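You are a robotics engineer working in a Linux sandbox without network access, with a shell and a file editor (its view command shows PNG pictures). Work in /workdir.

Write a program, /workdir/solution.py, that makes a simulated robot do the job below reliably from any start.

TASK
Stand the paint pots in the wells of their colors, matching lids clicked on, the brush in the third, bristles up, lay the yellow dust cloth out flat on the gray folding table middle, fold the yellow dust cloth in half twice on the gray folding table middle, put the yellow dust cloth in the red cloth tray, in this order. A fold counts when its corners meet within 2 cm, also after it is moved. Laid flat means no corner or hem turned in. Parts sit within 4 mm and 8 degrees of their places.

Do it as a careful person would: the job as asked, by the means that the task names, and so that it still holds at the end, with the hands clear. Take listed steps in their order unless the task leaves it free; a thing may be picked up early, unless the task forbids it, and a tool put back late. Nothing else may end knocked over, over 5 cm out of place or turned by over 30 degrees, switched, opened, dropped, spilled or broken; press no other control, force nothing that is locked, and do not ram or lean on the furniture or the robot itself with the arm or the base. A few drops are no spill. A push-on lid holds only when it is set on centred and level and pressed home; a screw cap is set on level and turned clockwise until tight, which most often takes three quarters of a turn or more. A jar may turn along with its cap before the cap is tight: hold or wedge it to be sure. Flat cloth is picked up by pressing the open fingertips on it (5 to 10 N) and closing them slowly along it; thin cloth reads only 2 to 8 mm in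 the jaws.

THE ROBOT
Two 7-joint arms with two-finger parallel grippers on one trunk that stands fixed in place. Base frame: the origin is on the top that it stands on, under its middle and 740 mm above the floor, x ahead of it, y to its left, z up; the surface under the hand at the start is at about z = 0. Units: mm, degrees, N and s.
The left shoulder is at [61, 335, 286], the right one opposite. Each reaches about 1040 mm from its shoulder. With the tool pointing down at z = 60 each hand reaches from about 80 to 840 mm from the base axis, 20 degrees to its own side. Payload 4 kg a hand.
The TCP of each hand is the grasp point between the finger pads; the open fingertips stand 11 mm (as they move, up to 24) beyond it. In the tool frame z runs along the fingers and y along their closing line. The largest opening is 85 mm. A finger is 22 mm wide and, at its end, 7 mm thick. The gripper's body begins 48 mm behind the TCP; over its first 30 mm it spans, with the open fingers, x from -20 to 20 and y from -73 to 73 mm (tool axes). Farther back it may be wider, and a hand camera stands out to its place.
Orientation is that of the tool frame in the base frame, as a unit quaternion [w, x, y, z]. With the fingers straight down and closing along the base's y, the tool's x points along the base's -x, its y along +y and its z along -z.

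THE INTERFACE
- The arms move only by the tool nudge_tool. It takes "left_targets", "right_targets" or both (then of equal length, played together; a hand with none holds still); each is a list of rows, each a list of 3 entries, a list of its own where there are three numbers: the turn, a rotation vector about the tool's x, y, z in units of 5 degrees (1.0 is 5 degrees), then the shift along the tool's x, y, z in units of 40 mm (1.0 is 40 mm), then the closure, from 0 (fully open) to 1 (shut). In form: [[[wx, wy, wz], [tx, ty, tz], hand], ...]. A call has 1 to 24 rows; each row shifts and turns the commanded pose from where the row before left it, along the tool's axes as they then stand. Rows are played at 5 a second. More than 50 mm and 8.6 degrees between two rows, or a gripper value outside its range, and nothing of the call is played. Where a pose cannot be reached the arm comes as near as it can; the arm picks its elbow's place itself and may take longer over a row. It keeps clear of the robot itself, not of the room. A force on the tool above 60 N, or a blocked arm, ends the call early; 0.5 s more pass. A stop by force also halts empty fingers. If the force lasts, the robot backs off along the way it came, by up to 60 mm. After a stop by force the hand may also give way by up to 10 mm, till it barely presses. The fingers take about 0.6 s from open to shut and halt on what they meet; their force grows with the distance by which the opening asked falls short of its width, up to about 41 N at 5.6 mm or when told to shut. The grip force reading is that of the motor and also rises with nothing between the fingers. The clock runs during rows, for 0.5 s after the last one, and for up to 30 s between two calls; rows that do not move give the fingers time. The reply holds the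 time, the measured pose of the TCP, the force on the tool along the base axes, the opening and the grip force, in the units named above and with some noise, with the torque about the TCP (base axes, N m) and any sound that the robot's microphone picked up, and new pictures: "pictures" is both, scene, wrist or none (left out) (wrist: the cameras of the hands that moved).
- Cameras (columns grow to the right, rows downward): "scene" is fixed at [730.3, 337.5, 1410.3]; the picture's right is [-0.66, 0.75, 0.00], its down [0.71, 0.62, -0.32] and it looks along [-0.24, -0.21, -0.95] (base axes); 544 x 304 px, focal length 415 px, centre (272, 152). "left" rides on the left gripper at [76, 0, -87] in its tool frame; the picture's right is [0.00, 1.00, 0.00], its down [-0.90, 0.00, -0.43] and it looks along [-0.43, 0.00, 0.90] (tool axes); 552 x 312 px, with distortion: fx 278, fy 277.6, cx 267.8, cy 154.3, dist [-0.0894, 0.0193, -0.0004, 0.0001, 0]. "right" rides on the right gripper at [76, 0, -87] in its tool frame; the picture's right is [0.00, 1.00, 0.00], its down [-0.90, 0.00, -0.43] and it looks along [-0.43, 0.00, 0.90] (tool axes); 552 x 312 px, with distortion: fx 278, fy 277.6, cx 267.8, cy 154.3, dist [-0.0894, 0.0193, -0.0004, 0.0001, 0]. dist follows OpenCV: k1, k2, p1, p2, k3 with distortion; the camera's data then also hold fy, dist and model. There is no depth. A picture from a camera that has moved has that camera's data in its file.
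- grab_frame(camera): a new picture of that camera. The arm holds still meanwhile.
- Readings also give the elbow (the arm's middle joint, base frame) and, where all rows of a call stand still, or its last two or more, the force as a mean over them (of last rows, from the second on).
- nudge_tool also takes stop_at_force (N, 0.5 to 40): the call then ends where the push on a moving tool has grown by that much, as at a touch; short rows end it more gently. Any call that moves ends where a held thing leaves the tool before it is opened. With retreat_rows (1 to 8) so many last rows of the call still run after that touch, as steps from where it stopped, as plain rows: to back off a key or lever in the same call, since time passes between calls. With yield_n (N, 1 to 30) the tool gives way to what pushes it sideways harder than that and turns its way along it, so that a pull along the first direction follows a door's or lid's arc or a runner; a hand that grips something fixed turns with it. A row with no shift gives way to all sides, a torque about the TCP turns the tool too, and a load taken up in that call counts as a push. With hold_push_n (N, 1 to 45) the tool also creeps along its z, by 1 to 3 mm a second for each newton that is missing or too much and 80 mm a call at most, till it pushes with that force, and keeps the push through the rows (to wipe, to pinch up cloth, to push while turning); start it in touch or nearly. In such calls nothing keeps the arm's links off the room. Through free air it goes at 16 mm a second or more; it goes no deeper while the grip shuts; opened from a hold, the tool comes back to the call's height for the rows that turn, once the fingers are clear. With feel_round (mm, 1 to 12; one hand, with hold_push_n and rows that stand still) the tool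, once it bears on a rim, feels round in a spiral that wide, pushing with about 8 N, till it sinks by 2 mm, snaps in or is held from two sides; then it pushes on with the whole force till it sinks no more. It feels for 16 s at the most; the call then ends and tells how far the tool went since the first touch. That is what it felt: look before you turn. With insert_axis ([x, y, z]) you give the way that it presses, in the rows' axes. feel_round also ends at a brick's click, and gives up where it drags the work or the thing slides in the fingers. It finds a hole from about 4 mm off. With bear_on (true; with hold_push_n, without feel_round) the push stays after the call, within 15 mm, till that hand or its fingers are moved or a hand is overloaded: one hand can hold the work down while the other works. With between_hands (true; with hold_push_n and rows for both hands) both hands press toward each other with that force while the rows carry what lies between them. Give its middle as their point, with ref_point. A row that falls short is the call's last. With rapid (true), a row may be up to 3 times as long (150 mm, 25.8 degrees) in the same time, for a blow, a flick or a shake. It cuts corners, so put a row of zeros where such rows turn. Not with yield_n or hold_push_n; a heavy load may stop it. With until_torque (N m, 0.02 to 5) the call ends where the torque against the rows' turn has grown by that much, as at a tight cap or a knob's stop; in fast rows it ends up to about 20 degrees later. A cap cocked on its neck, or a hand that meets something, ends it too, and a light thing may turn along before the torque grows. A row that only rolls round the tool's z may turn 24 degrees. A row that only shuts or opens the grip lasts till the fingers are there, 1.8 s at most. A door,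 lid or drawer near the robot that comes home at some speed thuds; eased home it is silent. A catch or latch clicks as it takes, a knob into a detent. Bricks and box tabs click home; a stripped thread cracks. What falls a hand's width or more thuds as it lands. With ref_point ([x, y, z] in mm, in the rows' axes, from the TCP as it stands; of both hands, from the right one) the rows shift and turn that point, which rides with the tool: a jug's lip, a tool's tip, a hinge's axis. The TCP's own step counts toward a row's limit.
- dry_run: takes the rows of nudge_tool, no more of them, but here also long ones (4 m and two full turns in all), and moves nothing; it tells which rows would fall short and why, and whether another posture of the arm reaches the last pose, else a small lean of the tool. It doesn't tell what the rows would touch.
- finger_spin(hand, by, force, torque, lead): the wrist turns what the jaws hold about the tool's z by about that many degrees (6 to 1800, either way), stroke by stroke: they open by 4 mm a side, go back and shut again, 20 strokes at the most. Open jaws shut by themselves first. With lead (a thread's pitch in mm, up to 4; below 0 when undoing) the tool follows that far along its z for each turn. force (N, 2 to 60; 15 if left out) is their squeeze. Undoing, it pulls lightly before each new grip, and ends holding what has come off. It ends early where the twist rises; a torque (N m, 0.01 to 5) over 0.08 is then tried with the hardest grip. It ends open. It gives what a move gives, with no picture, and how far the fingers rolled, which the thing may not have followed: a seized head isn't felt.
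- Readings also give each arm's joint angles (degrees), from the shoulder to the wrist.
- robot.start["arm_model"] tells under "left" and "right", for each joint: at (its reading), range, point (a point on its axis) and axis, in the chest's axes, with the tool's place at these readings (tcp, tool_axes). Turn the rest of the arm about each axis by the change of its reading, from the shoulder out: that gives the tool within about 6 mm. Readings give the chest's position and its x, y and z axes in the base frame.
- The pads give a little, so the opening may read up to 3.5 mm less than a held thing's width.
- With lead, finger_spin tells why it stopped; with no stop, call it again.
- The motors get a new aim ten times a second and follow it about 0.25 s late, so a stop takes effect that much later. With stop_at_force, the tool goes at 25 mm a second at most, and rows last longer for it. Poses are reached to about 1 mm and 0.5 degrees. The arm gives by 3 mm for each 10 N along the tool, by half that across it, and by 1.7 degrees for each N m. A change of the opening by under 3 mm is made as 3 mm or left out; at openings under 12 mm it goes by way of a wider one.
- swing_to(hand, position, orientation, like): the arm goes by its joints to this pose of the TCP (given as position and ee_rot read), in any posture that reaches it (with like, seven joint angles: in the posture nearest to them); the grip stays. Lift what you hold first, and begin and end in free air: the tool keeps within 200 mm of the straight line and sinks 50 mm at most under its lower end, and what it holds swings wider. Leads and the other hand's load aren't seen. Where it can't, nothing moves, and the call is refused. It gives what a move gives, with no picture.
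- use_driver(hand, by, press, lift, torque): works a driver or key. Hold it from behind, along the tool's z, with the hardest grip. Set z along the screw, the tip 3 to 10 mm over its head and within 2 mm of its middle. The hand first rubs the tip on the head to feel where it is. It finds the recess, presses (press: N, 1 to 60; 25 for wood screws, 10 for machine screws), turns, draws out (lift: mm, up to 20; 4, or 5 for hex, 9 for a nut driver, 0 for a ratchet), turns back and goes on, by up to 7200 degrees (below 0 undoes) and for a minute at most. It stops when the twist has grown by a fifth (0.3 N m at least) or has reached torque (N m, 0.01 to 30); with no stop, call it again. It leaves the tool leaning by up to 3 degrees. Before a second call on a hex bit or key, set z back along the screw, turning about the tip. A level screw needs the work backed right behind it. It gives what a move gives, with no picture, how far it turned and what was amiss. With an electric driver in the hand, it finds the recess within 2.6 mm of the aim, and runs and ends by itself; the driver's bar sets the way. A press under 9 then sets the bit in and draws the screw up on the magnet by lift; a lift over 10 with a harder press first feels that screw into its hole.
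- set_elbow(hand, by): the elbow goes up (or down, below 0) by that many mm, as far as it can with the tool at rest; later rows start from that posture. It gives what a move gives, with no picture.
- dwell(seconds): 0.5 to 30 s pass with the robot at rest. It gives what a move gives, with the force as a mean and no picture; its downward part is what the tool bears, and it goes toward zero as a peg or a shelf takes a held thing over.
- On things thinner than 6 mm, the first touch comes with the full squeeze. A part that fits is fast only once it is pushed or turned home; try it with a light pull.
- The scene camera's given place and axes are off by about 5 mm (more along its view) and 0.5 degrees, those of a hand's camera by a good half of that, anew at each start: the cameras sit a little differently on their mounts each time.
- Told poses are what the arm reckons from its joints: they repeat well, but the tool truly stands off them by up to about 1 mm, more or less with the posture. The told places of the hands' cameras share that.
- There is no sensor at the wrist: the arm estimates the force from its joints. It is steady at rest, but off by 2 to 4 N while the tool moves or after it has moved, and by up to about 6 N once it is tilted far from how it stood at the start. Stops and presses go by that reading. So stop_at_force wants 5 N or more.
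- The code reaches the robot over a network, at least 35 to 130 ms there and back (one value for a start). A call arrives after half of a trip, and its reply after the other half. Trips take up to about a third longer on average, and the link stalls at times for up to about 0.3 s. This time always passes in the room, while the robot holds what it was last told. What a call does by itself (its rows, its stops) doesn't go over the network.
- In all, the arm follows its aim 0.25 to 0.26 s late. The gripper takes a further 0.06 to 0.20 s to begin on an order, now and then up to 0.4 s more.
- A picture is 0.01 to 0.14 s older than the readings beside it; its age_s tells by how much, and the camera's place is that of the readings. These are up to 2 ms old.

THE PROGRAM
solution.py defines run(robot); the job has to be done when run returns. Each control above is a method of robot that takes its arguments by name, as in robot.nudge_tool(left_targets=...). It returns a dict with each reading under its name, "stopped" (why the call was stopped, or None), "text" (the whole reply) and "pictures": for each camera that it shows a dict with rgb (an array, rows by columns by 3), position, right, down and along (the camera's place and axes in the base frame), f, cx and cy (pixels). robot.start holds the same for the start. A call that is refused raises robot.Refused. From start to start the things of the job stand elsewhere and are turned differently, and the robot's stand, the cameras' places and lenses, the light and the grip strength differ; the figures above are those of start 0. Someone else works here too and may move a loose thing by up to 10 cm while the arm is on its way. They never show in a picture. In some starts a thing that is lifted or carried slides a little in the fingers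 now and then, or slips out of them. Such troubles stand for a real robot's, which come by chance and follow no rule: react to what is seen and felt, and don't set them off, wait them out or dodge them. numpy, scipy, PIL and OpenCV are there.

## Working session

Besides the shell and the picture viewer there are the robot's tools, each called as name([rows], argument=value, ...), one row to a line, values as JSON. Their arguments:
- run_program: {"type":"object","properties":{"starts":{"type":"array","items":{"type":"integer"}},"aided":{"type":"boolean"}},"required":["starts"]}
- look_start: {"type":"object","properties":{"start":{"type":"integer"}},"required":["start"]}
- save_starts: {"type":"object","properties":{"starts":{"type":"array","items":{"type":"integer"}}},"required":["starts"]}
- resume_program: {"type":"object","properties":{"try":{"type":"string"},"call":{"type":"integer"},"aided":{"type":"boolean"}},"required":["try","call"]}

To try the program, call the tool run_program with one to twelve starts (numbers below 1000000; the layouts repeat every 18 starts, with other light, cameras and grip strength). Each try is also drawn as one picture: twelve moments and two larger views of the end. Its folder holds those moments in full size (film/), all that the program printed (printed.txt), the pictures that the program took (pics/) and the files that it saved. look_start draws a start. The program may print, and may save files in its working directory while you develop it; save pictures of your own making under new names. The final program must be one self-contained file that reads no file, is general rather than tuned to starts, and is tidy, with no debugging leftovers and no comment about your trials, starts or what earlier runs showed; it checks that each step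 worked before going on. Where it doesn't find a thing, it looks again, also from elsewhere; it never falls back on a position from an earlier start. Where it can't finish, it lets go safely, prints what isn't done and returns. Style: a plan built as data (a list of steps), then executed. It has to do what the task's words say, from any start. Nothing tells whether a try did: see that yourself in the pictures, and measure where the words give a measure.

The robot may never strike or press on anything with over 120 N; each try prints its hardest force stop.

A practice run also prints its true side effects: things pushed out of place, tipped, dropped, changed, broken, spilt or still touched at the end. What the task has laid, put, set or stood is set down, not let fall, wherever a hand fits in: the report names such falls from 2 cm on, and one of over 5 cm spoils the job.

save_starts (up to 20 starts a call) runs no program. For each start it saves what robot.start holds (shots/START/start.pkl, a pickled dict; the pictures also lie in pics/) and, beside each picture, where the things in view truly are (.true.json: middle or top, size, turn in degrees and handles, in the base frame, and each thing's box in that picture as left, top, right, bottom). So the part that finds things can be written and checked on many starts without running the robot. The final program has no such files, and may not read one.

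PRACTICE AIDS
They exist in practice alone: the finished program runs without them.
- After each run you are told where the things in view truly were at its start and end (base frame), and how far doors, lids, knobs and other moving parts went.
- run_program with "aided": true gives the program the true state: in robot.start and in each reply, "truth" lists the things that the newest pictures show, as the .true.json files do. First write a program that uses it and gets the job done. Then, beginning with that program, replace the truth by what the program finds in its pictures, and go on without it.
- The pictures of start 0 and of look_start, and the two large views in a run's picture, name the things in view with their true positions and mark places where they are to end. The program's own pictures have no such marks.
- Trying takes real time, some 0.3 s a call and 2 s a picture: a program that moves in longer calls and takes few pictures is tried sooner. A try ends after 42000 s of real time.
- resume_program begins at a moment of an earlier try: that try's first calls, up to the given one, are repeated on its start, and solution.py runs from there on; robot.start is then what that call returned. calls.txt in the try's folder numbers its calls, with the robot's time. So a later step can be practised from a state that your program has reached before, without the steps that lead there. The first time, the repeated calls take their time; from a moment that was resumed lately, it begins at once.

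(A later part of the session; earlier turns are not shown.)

```bash
cd /workdir && cat src/a_core.py
```

```text
import contextlib
import dataclasses
import itertools
import math

import cv2
import numpy as np
from scipy import ndimage, optimize
from scipy.spatial.transform import Rotation

FULL_OPEN = 85.0
CAMERA_TILT = 25.5
CAMERA_PLACE = np.array([76.0, 0.0, -87.0])
WRIST_TO_TCP = 309.5
GIVE = 0.3                      # mm that the arm gives along the tool for each newton


class Trouble(Exception):
    """A step cannot go on as planned."""


# ---------------------------------------------------------------- geometry
# A hand's pose is seven numbers: x, y, z of the TCP, the heading of the tool's x (the camera's side),
# the lean of the fingers toward the base's x and y, in degrees, and the opening.

def unit(v):
    v = np.asarray(v, float)
    return v / max(np.linalg.norm(v), 1e-9)


def apart(a, b):
    return float(np.linalg.norm(np.asarray(a)[:2] - np.asarray(b)[:2]))


def heading(degrees):
    return np.array([math.cos(math.radians(degrees)), math.sin(math.radians(degrees))])


def bearing(v):
    return math.degrees(math.atan2(v[1], v[0]))


def wrap(degrees, period=360.0):
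    return (degrees + period / 2) % period - period / 2


def across(v):
    return np.array([-v[1], v[0]])


def spun(v, degrees):
    """Vectors in the plane, turned anticlockwise."""
    c, s = heading(degrees)
    return np.asarray(v, float) @ np.array([[c, s], [-s, c]])


def pose(xy, z, yaw, lean=(0.0, 0.0), opening=FULL_OPEN):
    return np.array([xy[0], xy[1], z, yaw, lean[0], lean[1], opening], float)


def axes_of(p):
    """The tool's axes, as columns, for one pose or an array of poses."""
    flat = np.radians(np.reshape(p, (-1, 7))[:, 3:6])
    zero = np.zeros(len(flat))
    c, s = np.cos(flat[:, 0]), np.sin(flat[:, 0])
    upright = np.stack([c, s, zero, s, -c, zero, zero, zero, zero - 1], 1).reshape(-1, 3, 3)
    lean = Rotation.from_rotvec(np.c_[flat[:, 2], -flat[:, 1], zero]).as_matrix()
    return (lean @ upright).reshape(np.shape(p)[:-1] + (3, 3))


def pose_of(position, axes, near_yaw, opening):
    z = axes[:, 2]
    lean = unit(z[:2]) * math.degrees(math.acos(np.clip(-z[2], -1, 1)))
    upright = Rotation.from_rotvec([-lean[1], lean[0], 0.0], degrees=True).as_matrix() @ axes
    return pose(position, position[2], near_yaw + wrap(bearing(upright[:, 0]) - near_yaw), lean, opening)


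def moved(p, dxy=(0.0, 0.0), dz=0.0, opening=None):
    p = p + np.array([dxy[0], dxy[1], dz, 0, 0, 0, 0.0])
    if opening is not None:
        p[6] = opening
    return p


def tip_reach(opening):
    """How far the fingertips stand beyond the TCP at this opening."""
    return 24.0 - 0.935 * (56.94 - np.sqrt(57.15 ** 2 - (opening / 2 - 4.9) ** 2))


def tip_pose(xy, z, yaw, lean=(0.0, 0.0), opening=0.0):
    """The pose that puts the middle between the fingertips at this place."""
    return by_tips(pose(xy, z, yaw, lean, opening))


def by_tips(poses):
    """Poses given by the place of the fingertips, as poses of the TCP."""
    poses = np.array(poses)
    poses[..., :3] -= axes_of(poses)[..., 2] * tip_reach(poses[..., 6, None])
    return poses


def tip_of(p):
    return p[:3] + axes_of(p)[:, 2] * tip_reach(p[6])


def view_pose(xy, height, yaw, tilt=CAMERA_TILT, opening=FULL_OPEN):
    """The pose whose camera looks at this place from this height: straight down at the full tilt."""
    p = pose(np.asarray(xy)[:2] + heading(yaw) * height * math.tan(math.radians(CAMERA_TILT - tilt)),
             height, yaw, heading(yaw) * tilt, opening)
    p[:3] -= axes_of(p) @ CAMERA_PLACE
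    return p


def rows_between(a, b, step=45.0, angle=8.0):
    d = b - a
    return max(np.linalg.norm(d[:3]) / step, math.hypot(d[3], 1.3 * np.linalg.norm(d[4:6])) / angle)


# ---------------------------------------------------------------- the arms

class Kinematics:
    """An arm's joints, worked for many postures at once."""

    def __init__(self, model, chest, chest_axes, sign):
        frame = np.array(chest_axes, float).T
        self.sign = sign
        self.rest = np.radians(model["at"])
        self.limits = np.array(model["range"], float)
        self.points = np.array(model["point"]) @ frame.T + chest
        self.axes = np.array([unit(a) for a in model["axis"]]) @ frame.T
        self.skews = np.array([np.cross(np.eye(3), a) for a in self.axes])
        self.tcp = frame @ model["tcp"] + chest
        self.tool = Rotation.from_matrix(frame @ np.array(model["tool_axes"]).T).as_matrix()
        self.foot, self.shoulder = self.points[0], self.points[1]
        self.upper = np.linalg.norm(self.points[3] - self.points[1])
        self.fore = np.linalg.norm(self.points[5] - self.points[3])

    def forward(self, q):
        """For each posture: the TCP, the tool's axes, and each joint's point and axis."""
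        rot, shift = np.tile(np.eye(3), (len(q), 1, 1)), np.zeros((len(q), 3))
        points, axes = np.empty((len(q), 7, 3)), np.empty((len(q), 7, 3))
        for i, skew in enumerate(self.skews):
            points[:, i], axes[:, i] = rot @ self.points[i] + shift, rot @ self.axes[i]
            angle = (q[:, i] - self.rest[i])[:, None, None]
            rot = rot @ (np.eye(3) + np.sin(angle) * skew + (1 - np.cos(angle)) * (skew @ skew))
            shift = points[:, i] - rot @ self.points[i]
        return rot @ self.tcp + shift, rot @ self.tool, points, axes

    def follow(self, q, poses, rounds=3):
        """The postures that the least joint motion reaches, their joints' points, and the misses in mm."""
        goal, q = axes_of(poses), q.copy()
        for left in range(rounds, -1, -1):
            tcp, tool, points, axes = self.forward(q)
            twist = np.cross(tool, goal, axis=1).sum(2) / 2
            miss = np.c_[poses[:, :3] - tcp, 200 * twist]
            size = np.linalg.norm(miss, axis=1)
            if not left or size.max() < 1:
                return q, points, size
            jac = np.concatenate([np.cross(axes, tcp[:, None] - points), 200 * axes], 2)
            miss *= np.minimum(1, 120 / np.maximum(size, 1e-6))[:, None]
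            q += (jac @ np.linalg.solve(jac.transpose(0, 2, 1) @ jac + 60 * np.eye(6), miss[..., None]))[..., 0]

    def upright(self, poses):
        """The postures with the elbow up that reach these poses."""
        z = axes_of(poses)[:, :, 2]
        arm = poses[:, :3] - WRIST_TO_TCP * z - self.shoulder
        span = np.clip(np.linalg.norm(arm, axis=1), abs(self.upper - self.fore) + 1, self.upper + self.fore - 1)
        azimuth = np.arctan2(arm[:, 1], arm[:, 0])
        lift = np.arctan2(np.hypot(arm[:, 0], arm[:, 1]), arm[:, 2]) - np.arccos(
            (self.upper ** 2 + span ** 2 - self.fore ** 2) / (2 * self.upper * span))
        bend = np.arccos((span ** 2 - self.upper ** 2 - self.fore ** 2) / (2 * self.upper * self.fore))
        pitch = np.arctan2(z[:, 0] * np.cos(azimuth) + z[:, 1] * np.sin(azimuth), z[:, 2]) % (2 * np.pi)
        roll = -self.sign * (np.radians(poses[:, 3]) - azimuth)
        q = np.c_[-self.sign * azimuth, lift, 0 * lift, bend, 0 * lift, pitch - lift - bend, roll]
        return self.follow(q, poses, 12)[0]


class Hand:
    """One arm: its model, its newest readings and the pose that it was last told."""

    def __init__(self, side, start):
        self.side = side
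        self.sign = 1 if side == "left" else -1
        self.model = Kinematics(start["arm_model"][side], np.array(start["chest position"]), start["chest axes"],
                                self.sign)
        self.read(start)
        self.aim = moved(self.pose, opening=FULL_OPEN)

    def read(self, reply):
        def get(name):
            return np.array(reply[f"{self.side}_{name}"], float)

        w, x, y, z = get("ee_rot")
        self.joints = np.radians(get("joint angles"))
        self.force = get("wrist_force")
        self.opening = float(get("gripper_width"))
        rolled = self.joints.copy()
        rolled[[4, 6]] = 0
        axes = self.model.forward(rolled[None])[3][0]
        yaw = wrap(bearing(axes[5]) - 90) - self.sign * math.degrees(
            self.joints[6] + self.joints[4] * math.cos(self.joints[5]))
        self.pose = pose_of(get("position"), Rotation.from_quat([x, y, z, w]).as_matrix(), yaw, self.opening)

    def outward(self, xy):
        """The heading from the shoulder to this place: the middle of the wrist's range there."""
        return bearing(np.asarray(xy)[:2] - self.model.shoulder[:2])

    def yaws(self, xy, yaw, period=180.0):
        """The headings, whole periods from this one, that lie in the wrist's range at this place."""
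        middle = self.outward(xy)
        first = middle + wrap(yaw - middle, period)
        count = int(180 / period) + 1
        return [first + k * period for k in range(-count, count + 1) if abs(first + k * period - middle) < 165]


class Path:
    """Rows for one hand or both, gathered before they are played."""

    def __init__(self, *hands):
        self.hands = hands
        self.rows = {hand: [hand.aim] for hand in hands}

    def ends(self):
        return [self.rows[hand][-1] for hand in self.hands]

    def to(self, *goals, speed=220.0, rows=1):
        """Straight on to one pose for each hand, at most at this speed in mm/s."""
        count = max([rows] + [math.ceil(rows_between(a, b, speed / 5) - 1e-6) for a, b in zip(self.ends(), goals)])
        for hand, start, goal in zip(self.hands, self.ends(), goals):
            self.rows[hand] += [start + (goal - start) * i / count for i in range(1, count + 1)]
        return self

    def through(self, keys, speed=220.0):
        """On through a list of poses for each hand, without halting at them."""
        keys = np.array([np.vstack([start, way]) for start, way in zip(self.ends(), keys)])
        legs = [max(rows_between(a, b, speed / 5) for a, b in zip(keys[:, i], keys[:, i + 1])) + 1e-6
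                for i in range(keys.shape[1] - 1)]
        marks = np.r_[0, np.cumsum(legs)]
        times = np.linspace(0, marks[-1], math.ceil(marks[-1]) + 1)[1:]
        for hand, way in zip(self.hands, keys):
            self.rows[hand] += list(np.array([np.interp(times, marks, column) for column in way.T]).T)
        return self

    def up(self, dz, **how):
        return self.to(*[moved(p, dz=dz) for p in self.ends()], **how)

    def grip(self, opening, rows=1):
        return self.to(*[moved(p, opening=opening) for p in self.ends()], rows=rows)

    def wait(self, rows):
        return self.to(*self.ends(), rows=rows)
```

```bash
cd /workdir && cat src/b_plan.py
```

```text
# ---------------------------------------------------------------- rehearsing a motion

FORBIDDEN = 100.0               # the cost from which a way is not gone
SAFE_HEIGHT = 130.0             # fingertips this high pass over all that stands on the table

# Balls that cover the hand, in the tool's axes: x, y when shut, y gained for each mm of opening, z, radius.
FINGER_BALLS = np.array([(x, s * y, s * 0.5, z, r) for s in (-1, 1) for x, y, z, r in (
    (-6, 3, -5, 5), (6, 3, -5, 5), (-5, 5, -18, 7), (5, 5, -18, 7), (0, 9, -32, 11), (0, 16, -48, 15))])
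PALM_BALLS = np.array([(0, -41, -0.14, -68, 22), (0, 41, 0.14, -68, 22), (0, 0, 0, -75, 28), (0, 0, 0, -115, 44),
                       (0, 0, 0, -160, 46), (0, 0, 0, -210, 46), (0, 0, 0, -260, 48), (0, 0, 0, -310, 54),
                       (78, 0, 0, -97, 33), (45, 0, 0, -120, 30)])
HAND_BALLS = np.vstack([FINGER_BALLS, PALM_BALLS])
COLUMN_HEIGHTS = np.arange(30.0, 300, 50)
BALL_RADII = np.r_[HAND_BALLS[:, 4], [48.0] * 4, [54.0] * 6, [52.0] * len(COLUMN_HEIGHTS)]
OUTER = slice(0, len(HAND_BALLS))
COARSE = np.r_[4, 10, len(FINGER_BALLS):len(BALL_RADII)]
COARSE_RADII = BALL_RADII[COARSE] + np.r_[18, 18, [0] * (len(COARSE) - 2)]
# The robot's own middle: its foot, the plate on it, the mast and the head.
TRUNK_BALLS = np.array([(0, 0, 15, 54), (45, 0, 98, 36), (0, 0, 98, 40), (-50, 0, 98, 40), (-100, 0, 98, 45)]
                       + [(-0.27 * z, 0, 100 + z, 32) for z in range(40, 800, 45)] + [(-220, 0, 950, 130)], float)


def hand_balls(poses):
    opening = poses[..., 6, None]
    z = HAND_BALLS[:, 3] + (np.arange(len(HAND_BALLS)) < len(FINGER_BALLS)) * tip_reach(opening)
    local = np.stack([HAND_BALLS[:, 0] + 0 * z, HAND_BALLS[:, 1] + HAND_BALLS[:, 2] * opening, z], -1)
    return poses[..., None, :3] + local @ np.swapaxes(axes_of(poses), -1, -2)


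def arm_balls(model, poses, points):
    shoulder, elbow, wrist = (points[..., i, None, :] for i in (1, 3, 5))
    column = np.c_[np.tile(model.foot[:2], (len(COLUMN_HEIGHTS), 1)), COLUMN_HEIGHTS]
    return np.concatenate([hand_balls(poses),
                           wrist + (elbow - wrist) * np.linspace(0.2, 0.8, 4)[:, None],
                           elbow + (shoulder - elbow) * np.linspace(0, 0.85, 6)[:, None],
                           np.broadcast_to(column, poses.shape[:-1] + column.shape)], -2)


def gap_between(a, a_radii, b, b_radii):
    """The least gap between two sets of balls, over all leading axes."""
    square = (a ** 2).sum(-1)[..., :, None] + (b ** 2).sum(-1)[..., None, :] - 2 * a @ np.swapaxes(b, -1, -2)
    return (np.sqrt(np.maximum(square, 0)) - a_radii[:, None] - b_radii).min((-1, -2))


def block(a, b, radius, height):
    """Something that stands on the table: a line in the plane, a radius round it, and its height."""
    return np.array([a[0], a[1], b[0], b[1], radius, height], float)


def plan_gap(xy, blocks):
    """How far each point lies from each block's outline, seen from above."""
    start, line = blocks[:, :2], blocks[:, 2:4] - blocks[:, :2]
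    offset = np.asarray(xy)[..., None, :2] - start
    along = np.clip((offset * line).sum(-1) / np.maximum((line ** 2).sum(-1), 1e-9), 0, 1)
    return np.linalg.norm(offset - along[..., None] * line, axis=-1) - blocks[:, 4]


def block_gap(balls, radii, blocks):
    if not len(blocks):
        return np.full(balls.shape[:-2], 1e3)
    blocks = np.array(blocks)
    side, above = plan_gap(balls, blocks), balls[..., 2, None] - blocks[:, 5]
    gap = np.hypot(np.maximum(side, 0), np.maximum(above, 0)) + np.minimum(np.maximum(side, above), 0)
    return (gap - radii[:, None]).min((-1, -2))


def squeeze(margin, hard, easy):
    """A cost that is nothing with an easy margin, 1 at the hard limit and forbidding beyond it."""
    short = np.maximum(easy - margin, 0) / (easy - hard)
    return np.where(margin < hard, FORBIDDEN * short, short ** 2)


LEANS = np.array([(x, y) for x in range(-40, 41, 8) for y in range(-40, 41, 8) if math.hypot(x, y) <= 41], float)


def easy_leans(hand, tips, wishes):
    """For each place of the fingertips, a lean near the wished one that keeps the arm at ease and off the trunk."""
    down = axes_of(np.c_[np.zeros((len(LEANS), 4)), LEANS, np.zeros(len(LEANS))])[:, :, 2]
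    spine = tips[:, None, None] - down[:, None] * np.array([100.0, 170.0, 250.0, WRIST_TO_TCP + 24])[:, None]
    arm = spine[:, :, -1] - hand.model.shoulder
    span, aside = np.linalg.norm(arm, axis=-1), np.linalg.norm(arm[..., :2], axis=-1)
    trunk = gap_between(spine, np.full(4, 50.0), TRUNK_BALLS[:12, :3], TRUNK_BALLS[:12, 3])
    strain = sum((np.maximum(short, 0) / scale) ** 2
                 for short, scale in ((290 - span, 14), (span - 690, 14), (190 - aside, 40), (35 - trunk, 12)))
    cost = strain + ((LEANS - wishes[:, None]) ** 2).sum(-1) / 15 ** 2
    weight = np.exp(-4 * (cost - cost.min(1, keepdims=True)))
    return weight @ LEANS / weight.sum(1, keepdims=True)


class Rehearsal:
    """Ways that one hand might go, each a list of key poses, tried on the arm's model."""

    def __init__(self, hand, ways, blocks, from_here=False, steps=3, leaving=False):
        self.ways = np.array(ways)
        model = hand.model
        share = np.arange(1, steps + 1)[:, None] / steps
        legs = self.ways[:, :-1, None] + np.diff(self.ways, axis=1)[:, :, None] * share
        poses = np.concatenate([self.ways[:, :1], legs.reshape(len(ways), -1, 7)], 1)
        q = np.tile(hand.joints, (len(ways), 1)) if from_here else model.upright(poses[:, 0])
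        joints, points, misses = [], [], []
        poses = poses[:, int(leaving):]
        for i in range(poses.shape[1]):
            q, at, miss = model.follow(q, poses[:, i], 6)
            joints.append(q), points.append(at), misses.append(miss)
        self.joints = np.degrees(np.stack(joints, 1))
        balls = arm_balls(model, poses, np.stack(points, 1))
        self.balls = balls[:, :, COARSE]
        room = np.minimum(self.joints - model.limits[:, 0], model.limits[:, 1] - self.joints).min(1)
        own = len(BALL_RADII) - len(COLUMN_HEIGHTS) - 1
        self.parts = {
            "reach": squeeze(-np.max(misses, 0), -6.0, -2.0),
            "joints": squeeze(room, np.array([8, 8, 8, 2.5, 8, 3, 7]), np.array([40, 30, 60, 14, 50, 15, 35])).sum(1),
            "trunk": squeeze(gap_between(self.balls, COARSE_RADII, TRUNK_BALLS[:, :3], TRUNK_BALLS[:, 3]).min(1), 8, 35),
            "column": squeeze(gap_between(balls[:, :, OUTER], BALL_RADII[OUTER], balls[:, :, own:],
                                          BALL_RADII[own:]).min(1), 15, 45),
            "things": 3 * squeeze(block_gap(balls[:, :, OUTER], BALL_RADII[OUTER], blocks).min(1), 1.5, 14),
            "table": squeeze((balls[:, :, len(FINGER_BALLS):own, 2] - BALL_RADII[len(FINGER_BALLS):own]).min((1, 2)), 8, 25)}
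        self.cost = sum(self.parts.values())

    def clear_of(self, balls):
        return squeeze(gap_between(self.balls, COARSE_RADII, balls, COARSE_RADII).min(1), 10, 45)


class Body:
    """The robot's controls."""

    def __init__(self, robot):
        self.robot = robot
        self.left, self.right = self.hands = [Hand(side, robot.start) for side in ("left", "right")]
        self.reply = robot.start
        self.heard = ""
        self.blocks = lambda: []

    def other(self, hand):
        return self.right if hand is self.left else self.left

    def take(self, reply):
        self.reply = reply
        self.heard += reply["text"]
        for hand in self.hands:
            hand.read(reply)
        return reply["stopped"]

    @staticmethod
    def row(a, b):
        axes = axes_of(a)
        spin = Rotation.from_matrix(axes.T @ axes_of(b)).as_rotvec(degrees=True) / 5
        return [spin.tolist(), (axes.T @ (b[:3] - a[:3]) / 40).tolist(), float(np.clip(1 - b[6] / FULL_OPEN, 0, 1))]

    def play(self, path, **options):
        """Plays a path; tells why it stopped early, or None."""
        count = len(path.rows[path.hands[0]]) - 1
        for first in range(0, count, 24):
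            rows = {hand: path.rows[hand][first:first + 25] for hand in path.hands}
            targets = {hand.side + "_targets": [self.row(a, b) for a, b in zip(poses, poses[1:])]
                       for hand, poses in rows.items()}
            stopped = self.take(self.robot.nudge_tool(**targets, **options))
            for hand, poses in rows.items():
                hand.aim = poses[-1]
                if stopped or "hold_push_n" in options or rows_between(hand.aim, hand.pose, 1.6, 1.0) > 1:
                    down = axes_of(hand.pose)[:, 2]
                    load = -float(hand.force @ down)
                    hand.aim = moved(hand.pose, opening=hand.aim[6])
                    hand.aim[:3] += down * GIVE * (load if load > 4 and not stopped else 0)
            if stopped:
                return stopped
        return None

    def standing(self, hand):
        """The balls that cover an arm where it is."""
        return arm_balls(hand.model, hand.pose[None], hand.model.forward(hand.joints[None])[2])[0, COARSE]

    def rate(self, ways, from_here=False, blocks=None):
        """The cost of each way. Where both hands have ways, those of the same number are gone together."""
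        blocks = self.blocks() if blocks is None else blocks
        trials = [Rehearsal(hand, some, blocks, from_here) for hand, some in ways.items()]
        return sum(trial.cost for trial in trials) + (2 * trials[0].clear_of(trials[1].balls) if trials[1:] else 0)

    def swing(self, hand, goal):
        """Goes by the joints to this pose, with the elbow up; tells what hindered it, or None."""
        x, y, z, w = Rotation.from_matrix(axes_of(goal)).as_quat()
        like = np.degrees(hand.model.upright(goal[None])[0])
        try:
            stopped = self.take(self.robot.swing_to(hand=hand.side, position=goal[:3].tolist(),
                                                    orientation=[w, x, y, z], like=like.tolist()))
        except self.robot.Refused as refusal:
            return str(refusal)
        hand.aim = moved(hand.pose, opening=hand.aim[6])
        return stopped

    def right_elbow(self, hand):
        """Brings an elbow that has drifted sideways back up."""
        if abs(math.degrees(hand.joints[2])) > 22:
            with contextlib.suppress(self.robot.Refused):
                self.take(self.robot.set_elbow(hand=hand.side, by=150))

    def rest_pose(self, hand):
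        return pose((350, 430), 260, 0, opening=hand.aim[6]) if hand is self.left else \
            pose((290, -270), 260, 20, opening=hand.aim[6])

    def routes(self, hand, goal):
        """Ways of five keys from where the hand is to the goal: at once, early or late, over the top or by the side."""
        start, rest = hand.aim, self.rest_pose(hand)
        quarters = [start + (goal - start) * i / 4 for i in range(5)]
        bow = np.outer([0, 0.8, 1, 0.8, 0], np.eye(7)[2] * 90)
        out = np.outer([0, 0.8, 1, 0.8, 0], np.r_[heading(hand.outward(quarters[2])) * 110, np.zeros(5)])
        rest[3] = quarters[2][3]
        ways = np.array([quarters, quarters + bow, quarters + out, quarters + out + bow,
                         [start, quarters[2], goal, goal, goal], [start, start, start, quarters[2], goal],
                         [start, rest, rest, rest, goal], [start, rest, goal, goal, goal]])
        lengths = [sum(rows_between(a, b) for a, b in zip(way, way[1:])) for way in ways]
        return ways, np.array(lengths) / 25 + [0, 0.1, 0.1, 0.2, 0.3, 0.3, 0.3, 0.3]

    def best_route(self, goals):
        """The best routes of the left and the right hand to their goals, and their cost."""
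        routes = [self.routes(hand, goals[hand]) for hand in self.hands]
        trials = [Rehearsal(hand, ways, self.blocks(), True, leaving=True) for hand, (ways, _) in zip(self.hands, routes)]
        left, right = (trial.cost + (trial.joints[:, -1, 2] / 60) ** 2 + extra for trial, (_, extra) in zip(trials, routes))
        gaps = gap_between(trials[0].balls[:, None], COARSE_RADII, trials[1].balls[None], COARSE_RADII)
        total = left[:, None] + right + 2 * squeeze(gaps[:, :, 1:].min(2), 8, 45)
        i, j = np.unravel_index(np.argmin(total), total.shape)
        return (routes[0][0][i], routes[1][0][j]), float(total[i, j])

    def travel(self, goals):
        """Takes the hands through free air to these poses; a hand with no goal gives way if it must."""
        low = [hand for hand in goals if tip_of(hand.aim)[2] < SAFE_HEIGHT - 25 and apart(hand.aim, goals[hand]) > 40]
        if low:
            self.play(Path(*low).to(*[moved(hand.aim, dz=SAFE_HEIGHT - tip_of(hand.aim)[2]) for hand in low]))
        ways, cost = self.best_route({hand: goals.get(hand, hand.aim) for hand in self.hands})
        if len(goals) == 1 and cost > 2:
            aside = self.best_route({hand: goals.get(hand, self.rest_pose(hand)) for hand in self.hands})
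            ways, cost = min((ways, cost), (aside[0], aside[1] + 0.5), key=lambda choice: choice[1])
        if cost < FORBIDDEN:
            moving = {hand: way for hand, way in zip(self.hands, ways) if hand in goals or np.ptp(way, axis=0).any()}
            stopped = self.play(Path(*moving).through(moving.values()))
        else:
            stopped = self.swing_round(goals)
        if stopped:
            raise Trouble(f"the way is barred: {stopped}")
        for hand in goals:
            self.right_elbow(hand)

    def swing_round(self, goals):
        """Reaches the goals by the joints and by way of the rest poses, where no straight route serves."""
        for hand in sorted(self.hands, key=lambda hand: -hand.sign * hand.aim[1]):
            if rows_between(hand.aim, self.rest_pose(hand)) > 0.5:
                self.swing(hand, self.rest_pose(hand))
        ways, cost = self.best_route({hand: goals.get(hand, hand.aim) for hand in self.hands})
        if cost < FORBIDDEN:
            return self.play(Path(*self.hands).through(ways))
        for hand, goal in goals.items():
            stopped = self.swing(hand, moved(goal, dz=max(0.0, SAFE_HEIGHT + 30 - tip_of(goal)[2])))
            if stopped:
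                return stopped
        return self.play(Path(*goals).to(*goals.values()))
```

```bash
cd /workdir && cat src/f_cloth.py src/dev.py src/x3.py
```

```text
# ---------------------------------------------------------------- handling the cloth
# Every move with the cloth is of one kind: pinch it, let it hang, glide it onto the table and let go.
# Held by two corners it spreads out. Held by the ends of its middle line it falls in half, corner on corner.

CLOTH = np.array([330.0, 270.0])
MIDDLE_SIZE = 400.0
ROBOT_BLOCKS = [block((0, 0), (0, 0), 50, 60), block((0, 0), (42, 0), 32, 110),
                block((61, 335), (61, 335), 54, 300), block((61, -335), (61, -335), 54, 300)]


@dataclasses.dataclass
class Grip:
    """A place to pinch: the fingers close along the heading, give or take the play in degrees."""
    xy: np.ndarray
    heading: float
    opening: float
    play: float = 0.0
    height: float = 2.0
    doubt: float = 0.0
    roll: float = 0.0
    scoop: bool = False
    push: float = 7.0

    @property
    def held(self):
        return self.xy + heading(self.heading) * self.opening / 2 * self.scoop


@dataclasses.dataclass
class Hold:
    """How the cloth hangs from its grips, and how it is to lie behind them when it has landed."""
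    grips: list
    span: float                 # between the hands when the cloth is taut
    drop: float                 # from the fingertips down to the hem
    lead: float                 # of the cloth beyond the hands, ahead and to the sides
    body: float = None          # held by corners: the heading from their edge into the cloth
    after: object = None        # from the corners of the landed cloth to the holds that may come next
    release: tuple = (10.0, 0.0)
    flip: bool = False


def rectangle(centre, course, length, width):
    return np.asarray(centre) + spun(np.array([[1, 1], [1, -1], [-1, -1], [-1, 1]]) * [length / 2, width / 2], course)


def glide(drop):
    """Distances ahead and heights of the fingertips that lay a hanging cloth out behind them, hem first."""
    return np.array([(0, drop + 18), (70, drop - 22), (drop / 2 + 58, drop / 2), (drop + 14, 32), (drop + 36, 0)])


class ClothHandler:
    def __init__(self, body, middle):
        self.body = body
        self.middle = middle

    @staticmethod
    def pinch_ways(hand, grip):
        """The ways down onto a grip, with their costs."""
        ways, costs = [], []
        for turn in (0.0, -grip.play, grip.play)[:3 if grip.play else 1]:
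            for yaw in hand.yaws(grip.xy, grip.heading + 90 + turn):
                for lean in (0, -10, 10, -20, 20):
                    low = tip_pose(grip.xy + heading(yaw) * lean * 0.4, grip.height + abs(lean) * 0.17, yaw,
                                   heading(yaw) * lean + heading(grip.heading + turn) * grip.roll, grip.opening)
                    ways.append([moved(low, dz=SAFE_HEIGHT), moved(low, dz=40), low])
                    costs.append((turn / 30) ** 2 + (lean / 12) ** 2)
        return np.array(ways), np.array(costs)

    def pinches(self, grips, keep=3):
        """The cheapest ways to take the grips, no two of them alike in their wrists' turns: (cost, {hand: (grip, way)})."""
        found = []
        for hands in itertools.permutations(self.body.hands, len(grips)):
            options = [self.pinch_ways(hand, grip) for hand, grip in zip(hands, grips)]
            trials = [Rehearsal(hand, ways, self.body.blocks(), steps=1) for hand, (ways, _) in zip(hands, options)]
            costs = [trial.cost + extra for trial, (_, extra) in zip(trials, options)]
            picks = np.array(list(itertools.product(*[np.argsort(cost)[:10] for cost in costs])))
            total = sum(cost[pick] for cost, pick in zip(costs, picks.T))
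            if len(hands) == 2:
                gaps = gap_between(trials[0].balls[picks[:, 0]], COARSE_RADII, trials[1].balls[picks[:, 1]], COARSE_RADII)
                total = total + 2 * squeeze(gaps.min(1), 10, 45)
            seen = []
            for i in np.argsort(total):
                ways = [trial.ways[pick] for trial, pick in zip(trials, picks[i])]
                yaws = np.array([way[0, 3] for way in ways])
                if total[i] < FORBIDDEN and all(abs(yaws - other).max() > 90 for other in seen):
                    seen.append(yaws)
                    found.append((float(total[i]), dict(zip(hands, zip(grips, ways)))))
        return sorted(found, key=lambda option: option[0])[:keep]

    def outside(self, corners):
        """The share of a rectangle that lies outside the table's middle."""
        u, v = (share.reshape(-1, 1) for share in np.meshgrid(*[np.linspace(0.03, 0.97, 12)] * 2))
        points = corners[..., :1, :] + u * (corners[..., 1:2, :] - corners[..., :1, :]) \
            + v * (corners[..., 3:, :] - corners[..., :1, :])
        return np.clip((abs(points - self.middle).max(-1) - MIDDLE_SIZE / 2) / 24 + 0.5, 0, 1).mean(-1)

    def landings(self, hold):
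        """Places to land the cloth on: rows of cost, the hands' last x and y, and their course; and the cloth's corners."""
        length, width, run = hold.drop + hold.lead, hold.span + 2 * hold.lead, glide(hold.drop)[-1, 0]
        shifts = np.array([(x, y) for x in range(-40, 161, 20) for y in range(-120, 121, 30)], float)
        blocks = np.array(ROBOT_BLOCKS + self.body.blocks())
        swept = np.array([(u, v) for u in np.linspace(-run, hold.lead, 9) for v in np.linspace(-0.5, 0.5, 9) * width])
        rows, corners = [], []
        for course in range(-180, 180, 15):
            centres = self.middle + shifts
            ends = centres + heading(course) * (length / 2 - hold.lead)
            shapes = centres[:, None] + rectangle((0, 0), course, length, width)
            room = plan_gap(ends[:, None] + spun(swept, course), blocks).min((1, 2))
            cost = 25 * self.outside(shapes) + (shifts ** 2).sum(1) / 130 ** 2 + 2 * squeeze(room, 4, 25)
            best = np.argsort(cost)[[0, 1, 2, 4, 7, 11, 17, 25]]
            rows.append(np.c_[cost[best], ends[best], np.full(len(best), course)]), corners.append(shapes[best])
        rows, corners = np.vstack(rows), np.vstack(corners)
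        return rows[rows[:, 0] < FORBIDDEN], corners[rows[:, 0] < FORBIDDEN]

    @staticmethod
    def flights(hold, taken, ends, courses, profile):
        """For each landing, each hand's keys from the pinch to the end of the glide, and how far the cloth turns."""
        places = np.array([grip.held for grip, _ in taken.values()])
        centre = places.mean(0)
        line = bearing(places[0] - places[-1]) if len(places) == 2 else hold.body + 90
        if hold.body is None:
            turns = wrap(courses - line - 90, 180)
        else:
            ahead = line + 90 + 180 * (abs(wrap(line + 90 - hold.body)) < 90)
            turns = wrap(courses - ahead - 180 * hold.flip)
        ahead_of = np.array([heading(course) for course in courses])
        high = hold.drop + 45
        splay = max(0.0, (165 - hold.span) / 5) if len(places) == 2 else 0.0
        flights = {}
        for (hand, (grip, way)), side in zip(taken.items(), (1, -1) if len(places) == 2 else (0,)):
            half = np.array([[heading(line + turn * share) * side for share in (0, 0, 0.33, 0.67, 1) + (1,) * len(profile)]
                             for turn in turns])
            keys = np.zeros(half.shape[:2] + (7,))
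            start = ends - ahead_of * profile[-1, 0]
            keys[:, :5, :2] = centre + (start - centre)[:, None] * np.array([0, 0, 0.33, 0.67, 1])[:, None]
            keys[:, 5:, :2] = start[:, None] + ahead_of[:, None] * profile[:, :1]
            keys[:, :, :2] += half * hold.span / 2
            keys[:, 0, :2] = grip.held
            keys[:, :, 2] = np.r_[min(110.0, hold.drop / 2), [high] * 4, profile[:-1, 1], profile[-1, 1] + hold.release[0]]
            twist = 0.0
            if hold.body is not None and side:
                inward = bearing(-heading(line) * side - heading(ahead))
                twist = wrap(inward - grip.heading)
                twist -= hold.flip * side * wrap(line - ahead)
            keys[:, :, 3] = way[-1, 3] + turns[:, None] * np.r_[0, 0, 0.33, 0.67, [1] * (1 + len(profile))] \
                + twist * np.r_[0, 0.5, [1] * (3 + len(profile))]
            wishes = -half * splay + ahead_of[:, None] * hold.release[1] * np.r_[[0] * (2 + len(profile)), 0.4, 0.9, 1][:, None]
            keys[:, :, 4:6] = easy_leans(hand, keys[:, :, :3].reshape(-1, 3), wishes.reshape(-1, 2)).reshape(wishes.shape)
            keys[:, 0, 4:6] = (keys[:, 0, 4:6] + way[-1, 4:6]) / 2
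            flights[hand] = np.concatenate([np.tile(way[-1], (len(turns), 1, 1)), by_tips(keys)], 1)
        return flights, turns

    def plan(self, hold, landings=None, profile=None):
        """The best pinch and flight for a hold: (cost, the pinch, each hand's keys, the landed cloth's corners)."""
        rows, shapes = self.landings(hold) if landings is None else landings
        profile = glide(hold.drop) if profile is None else profile
        found = []
        for cost, taken in self.pinches(hold.grips):
            flights, turns = self.flights(hold, taken, rows[:, 1:3], rows[:, 3], profile)
            total = cost + rows[:, 0] + (turns / 120) ** 2
            easy = np.ones(len(rows), bool)
            for hand, keys in flights.items():
                azimuth = np.degrees(np.arctan2(*(keys[:, :, 1::-1] - hand.model.shoulder[1::-1]).transpose(2, 0, 1)))
                easy &= abs(keys[:, :, 3] - azimuth).max(1) < 185
            picks = np.flatnonzero(easy)[np.argsort(total[easy])[:48]]
            if len(picks):
                rated = total[picks] + self.body.rate({hand: keys[picks] for hand, keys in flights.items()})
                found += [(value, taken, {hand: keys[i, 1:] for hand, keys in flights.items()}, shapes[i])
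                          for value, i in zip(rated, picks) if value < FORBIDDEN]
        best, tried = None, []
        for value, *rest in sorted(found, key=lambda option: option[0]):
            if len(tried) == 10 or best and value >= best[0] - 0.3:
                break
            if any(abs(rest[2] - shape).max() < 45 for shape in tried):
                continue
            tried.append(rest[2])
            if hold.after:
                value += min(FORBIDDEN / 2, hold.after(rest[2]))
            if not best or value < best[0]:
                best = (value, *rest)
        return best

    def ease(self, grips):
        """The cost of taking these grips."""
        return min([FORBIDDEN] + [cost for cost, _ in self.pinches(grips, 1)])

    def pinch(self, taken, watch=lambda stage: None):
        body, hands = self.body, list(taken)
        grips = [grip for grip, _ in taken.values()]
        body.travel({hand: way[0] for hand, (_, way) in taken.items()})
        low = [way[-1] for _, way in taken.values()]
        body.play(Path(*hands).to(*[moved(p, dz=14) for p in low]).to(*[moved(p, dz=1) for p in low], rows=2))
        body.play(Path(*hands).wait(4), hold_push_n=grips[0].push)
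        watch("a")
        path = Path(*hands)
        if any(grip.scoop for grip in grips):
            path.to(*[moved(hand.aim, grip.held - grip.xy, opening=0) for hand, grip in zip(hands, grips)], rows=10).wait(2)
        else:
            path.grip(14, 2)
        body.play(path.grip(0), hold_push_n=grips[0].push)
        watch("b")
        body.play(Path(*hands).up(25, speed=60))
        watch("c")

    def fly(self, flights):
        hands, keys = list(flights), list(flights.values())
        path = Path(*hands).through([k[:1] for k in keys], 130).through([k[1:6] for k in keys], 190).wait(4)
        return self.body.play(path) or self.body.play(
            Path(*hands).through([k[6:8] for k in keys], 150).through([k[8:] for k in keys], 90))

    def let_go(self, hands, opening):
        self.body.play(Path(*hands).grip(opening, 2).wait(2).up(40, speed=110).up(70))

# ---------------------------------------------------------------- DEV
import pickle, time, os
np.set_printoptions(precision=1, suppress=True, linewidth=200)
_play, _swing = Body.play, Body.swing
START = int(os.getcwd().split('start')[-1].split('_')[0]) if 'start' in os.getcwd().split('/')[-1] else -1
def log(*a):
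    with open('log.txt', 'a') as f: print(*a, file=f)
def _state(self, h, want):
    log('    ', h.side[0], ' '.join(f'{v:.1f}' for v in h.pose), '| err', ' '.join(f'{v:.1f}' for v in (h.pose - want)[:4]), '| F', ' '.join(f'{v:.1f}' for v in h.force), '| q', *np.degrees(h.joints).round().astype(int))
def _text(self):
    extra = [l for l in self.reply['text'].split('\n') if not l.startswith(('left', 'right', 'chest', 'clock', 'stopped', 'stops so'))]
    if extra: log('     TEXT', extra)
def _logged(self, path, **o):
    t = time.time(); want = dict(zip(path.hands, path.ends()))
    r = _play(self, path, **o)
    log(f"[{self.reply['clock']:.1f}] rows {len(path.rows[path.hands[0]])-1} real {time.time()-t:.0f} {o or ''} {(r or '')[:110]}")
    for h in path.hands: _state(self, h, want[h])
    _text(self)
    return r
def _swung(self, hand, goal):
    t = time.time(); r = _swing(self, hand, goal)
    log(f"[{self.reply['clock']:.1f}] SWING real {time.time()-t:.0f} {r or ''}"); _state(self, hand, goal); _text(self)
    return r
_elbow = Body.right_elbow
def _elbowed(self, hand):
    q = hand.joints.copy(); t = self.reply['clock']; _elbow(self, hand)
    if t != self.reply['clock']: log(f"[{self.reply['clock']:.1f}] ELBOW from", np.degrees(q).round()); _state(self, hand, hand.aim); _text(self)
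Body.play, Body.swing, Body.right_elbow = _logged, _swung, _elbowed
SHOTS = []
def truth(body, camera='scene', tag=''):
    r = body.robot.grab_frame(camera=camera)
    T = {t['name']: t for t in r.get('truth', [])}
    SHOTS.append(dict(tag=tag, camera=camera, pic=r['pictures'][camera], truth=T, opening={h.side: h.opening for h in body.hands}))
    pickle.dump(SHOTS, open('shots.pkl', 'wb'))
    c = T.get('yellow dust cloth')
    if c: log('CLOTH', tag, np.array(c['own_corners']).astype(int).tolist(), 'open', c['lies_open'], 'top', c['top_z'])
    return T
def corners(body, camera='scene', tag=''):
    return np.array(truth(body, camera, tag)['yellow dust cloth']['own_corners'])
def tray_blocks(t):
    P = rectangle(t['centre'][:2], t['yaw'], 220, 190)
    return [block(P[i], P[i - 1], 3, 30) for i in range(4)]

def fold_hold(Q, i, opening, inset, **kw):
    """crease through the middles of sides i and i+2 of the quad"""
    Q = np.roll(Q, -i, 0); a, b = (Q[0] + Q[1]) / 2, (Q[2] + Q[3]) / 2; u = unit(b - a)
    length = (apart(Q[0], Q[1]) + apart(Q[2], Q[3])) / 2
    return Hold([Grip(a + u * inset, bearing(u) + 90, opening), Grip(b - u * inset, bearing(u) + 90, opening)],
                apart(a, b) - 2 * inset - 2, length / 2 - opening / 2, inset, **kw)
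def longside(Q): return int(apart(Q[1], Q[2]) > apart(Q[0], Q[1]))
def corner_hold(C, i, j, side, other, opening, **kw):
    c = C.mean(0); grips = [Grip(C[k] + unit(unit(C[k-1] - C[k]) + unit(C[(k+1) % 4] - C[k])) * opening / 2, bearing(unit(C[k-1] - C[k]) + unit(C[(k+1) % 4] - C[k])), opening, 20) for k in (i, j)]
    lead = opening / 2 * 0.707
    return Hold(grips, side - 2 * lead - 2, other - lead - opening / 4, lead, bearing(c - (C[i] + C[j]) / 2), **kw)


def stack_grip(tip, inward, opening, thick, G, play=0):
    roll = math.degrees(thick / opening) * (G in 'BC')
    return Grip(tip + heading(inward) * (opening / 2 - 4), inward, opening, play, thick / 2 + 1 if roll else thick, 0, roll, G in 'BD', 12 if G == 'D' else 7)

def run(robot):
    b = Body(robot); L, R = b.hands
    T = {t['name']: t for t in robot.start['truth']}
    C = np.array(T['yellow dust cloth']['own_corners'])[:, :2]
    mid = np.array(T['pot holder']['centre'][:2]) - (400, 34); tray = T['red cloth tray']
    b.blocks = lambda: tray_blocks(tray) + [block(mid + (350, 34), mid + (450, 34), 50, 100)]
    H = ClothHandler(b, mid)
    V = [12, 30, 48, 66, 84, 102, 120, 138, 156, 174, 192, 210].index(START)
    G2 = 'ABCD'[V % 4]; G4 = 'ABCD'[(V + V // 4) % 4]; mode = V // 4
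    log('VARIANT', G2, G4, mode)
    def see(hand, tag):
        for cam in (hand.side, 'scene', b.other(hand).side):
            c = truth(b, cam, tag).get('yellow dust cloth')
            if c: return np.array(c['own_corners'])[:, :2], np.array(c['corners'])[:, :2]
    def look(tag, at, hand=L):
        yaw = 15 if hand is L else 30
        b.travel({hand: view_pose(at + heading(yaw) * -50, 380, yaw), b.other(hand): b.rest_pose(b.other(hand))})
        return see(hand, tag)
    def pinch(taken, tag, watch):
        H.pinch(taken, lambda s: [truth(b, h.side, tag + s) for h in taken if watch]); log('GRIP', tag, [h.opening for h in taken])
    def do(holds, tag, watch=False, **kw):
        plans = [(p, h) for h in holds for p in [H.plan(h, **kw)] if p]
        if not plans: log('NO PLAN', tag); return None
        (cost, taken, flights, shape), hold = min(plans, key=lambda p: p[0][0])
        log('PLAN', tag, round(cost, 1), 'cpu', 0, shape.round().tolist(), 'out', H.outside(shape).round(2), {h.side: w[-1].round().tolist() for h, (g, w) in taken.items()})
        pinch(taken, tag, watch)
        H.fly(flights)
        if watch: truth(b, list(taken)[0].side, tag + 'h')
        H.let_go(list(taken), min(44, hold.grips[0].opening + 2))
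        return shape
    def end_grips(Q, k):
        """Q: open corner of end 0, crease corner of end 0, crease corner of end 1, open corner of end 1"""
        Q = Q if k == 0 else Q[::-1]
        return [stack_grip(Q[i], bearing(unit(Q[i - 1] - Q[i]) + unit(Q[i + 1] - Q[i])), 44, 4, G2) for i in (0, 1)]
    def side_hold(Q):
        op, push, inset = {'A': (56, 7, 14), 'B': (40, 12, 14), 'C': (40, 7, 5), 'D': (40, 4, 14)}[G2]
        h = fold_hold(Q, longside(Q), op, inset, release=(18, -35))
        for g in h.grips: g.push = push; g.height = 4
        return h
    def classic(S):
        best = None; d = unit(S[1] - S[0])
        for k in (0, 1):
            grips = end_grips(S, k); P = S if k == 0 else S[::-1]; e = unit(P[3] - P[0])
            for cost, taken in H.pinches(grips, 6):
                fl = {h: [] for h in taken}; splays = [(8, 8), (4, 28), (28, 4), (20, 20)]
                for sp in splays:
                    for h, (g, w) in taken.items():
                        i = [x is g for x in grips].index(True); out = unit(e + d * (2 * i - 1))
                        goal = P[3 - i] - out * 32; turn = -2 * wrap(bearing(d * (1 - 2 * i)) - g.heading)
                        keys = np.array([pose(g.held + (goal - g.held) * f, z, w[-1, 3] + turn * t, opening=0) for f, z, t in ((.08, 45, .1), (.3, 88, .35), (.55, 98, .65), (.8, 70, .9), (.96, 32, 1), (1, 15, 1))])
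                        keys[:, 4:6] = easy_leans(h, keys[:, :3], np.outer([.7, 1, 1, 1, .7, .5], d * (1 - 2 * i) * sp[i]))
                        fl[h].append(np.vstack([w[-1:], by_tips(keys)]))
                fl = {h: np.array(v) for h, v in fl.items()}
                c = cost + b.rate(fl) + [0, .5, .5, .5]; n = np.argmin(c)
                if not best or c[n] < best[0]: best = (c[n], taken, {h: v[n:n + 1] for h, v in fl.items()}, k, e, grips)
        return best or (1000,)
    after2 = (lambda Q: H.ease(side_hold(Q).grips)) if mode == 2 else (lambda Q: classic(Q[[3, 0, 1, 2]])[0])
    f1 = lambda Q: fold_hold(Q, longside(Q), 40, 12, release=(18, -35), after=after2)
    b.travel({L: b.rest_pose(L), R: b.rest_pose(R)})
    shape = do([corner_hold(C, 3, 2, 270, 330, 40, release=[(18, 0), (12, 25)][V % 2], after=lambda Q: H.ease(f1(Q).grips))], 'drape1')
    C, Q = look('flat1', shape.mean(0))
    u = unit(C[3] + C[2] - C[0] - C[1]); F = np.array([C[0], C[1], C[1] + u * 329, C[0] + u * 329])
    if min(apart(C[0], C[3]), apart(C[1], C[2])) < 300: F = np.array([C[3] - u * 325, C[2] - u * 325, C[2] + u * 4, C[3] + u * 4])
    shape = do([f1(F)], 'fold1')
    if shape is None: return
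    C, Q = look('fold1', shape.mean(0)); log('RES fold1', (C[3] - C[0]).round(), (C[2] - C[1]).round())
    K = [(C[0] + C[3]) / 2, (C[1] + C[2]) / 2]; d = unit(across(K[1] - K[0])); d *= np.sign((Q.mean(0) - K[0]) @ d)
    depth = min(166, ((Q - K[0]) @ d).max())
    S = np.array([K[0], K[0] + d * depth, K[1] + d * depth, K[1]])
    if mode == 2:
        shape = do([side_hold(S)], 'fold2', True)
        if shape is None: return
    else:
        best = classic(S)
        if not best or best[0] >= 100: log('NO PLAN fold2'); return
        c, taken, fl, k, e, grips = best; hands = list(taken)
        log('PLAN', 'fold2', round(c, 1), 'cpu', 0, rectangle(S.mean(0) + e * 67, bearing(e), 135, 165).round().tolist(), 'end', k, 'e', e, 'd', d, [h.side for h in hands])
        pinch(taken, 'fold2', True)
        b.play(Path(*hands).through([fl[h][0, 1:4] for h in hands], 110)); truth(b, hands[0].side, 'fold2m')
        b.play(Path(*hands).through([fl[h][0, 4:] for h in hands], 90).wait(1)); [truth(b, h.side, 'fold2h') for h in hands]
        b.play(Path(*hands).grip(34, 2).wait(2)); truth(b, hands[0].side, 'fold2o')
        p = Path(*hands)
        if mode == 1: p.to(*[moved(h.aim, unit(e + d * (2 * i - 1)) * 42, 2) for i, h in enumerate(hands)], speed=70)
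        b.play(p.up(40, speed=110).up(70))
        shape = S + e * 67
    C, Q = look('fold2', shape.mean(0)); log('RES fold2', (C - C.mean(0)).round().tolist())
    i = int(np.argmin([apart(q, C.mean(0)) for q in Q])); Q = np.roll(Q, -i, 0)
    if apart(Q[0], Q[3]) > apart(Q[0], Q[1]): Q = Q[[0, 3, 2, 1]]
    inward = bearing(unit(Q[1] - Q[0]) + unit(Q[3] - Q[0])); tip = C.mean(0) + heading(inward) * ((C - C.mean(0)) @ heading(inward)).min()
    grip = stack_grip(tip, inward, 60, 8, G4); tc = np.array(tray['centre'][:2]); rows = []
    TH = False
    if V % 3 == 0:
        other = stack_grip(Q[1], bearing(unit(Q[0] - Q[1]) + unit(Q[2] - Q[1])), 60, 8, G4, 20)
        hold = Hold([grip, other], apart(Q[0], Q[1]) - 46, 100, 22, bearing(Q[3] - Q[0]), release=(20, 0))
        rows = [(k % 2 * 0.5, *(tc + heading(tray['yaw'] + 90 * k) * (52, 46)[k % 2]), tray['yaw'] + 90 * k) for k in range(4)]
        TH = H.plan(hold, landings=(np.array(rows), np.zeros((4, 4, 2))), profile=glide(hold.drop) + (0, 4))
    if not TH:
        rows = []
        hold = Hold([grip], 0, 160, 0, inward + 180 - 180, release=(20, 0))
        chir = np.sign(across(Q[1] - Q[0]) @ (Q[3] - Q[0]))
        for k in range(4):
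            a = tray['yaw'] + 90 * k; K = tc - heading(a) * 82 - heading(a + 90 * chir) * 68; inw = a + 45 * chir
            rows.append((k % 2 * 1.0, *(K + heading(inw) * 34), inw + 180))
    rows = np.array(rows)
    do([hold], 'tray', True, landings=(rows, np.array([rectangle(tc + 50 * k, 0, 100, 100) for k in range(4)])), profile=glide(hold.drop) + (0, 4))
    C, Q = look('tray', tc, R); log('RES tray', (C - C.mean(0)).round().tolist())
```

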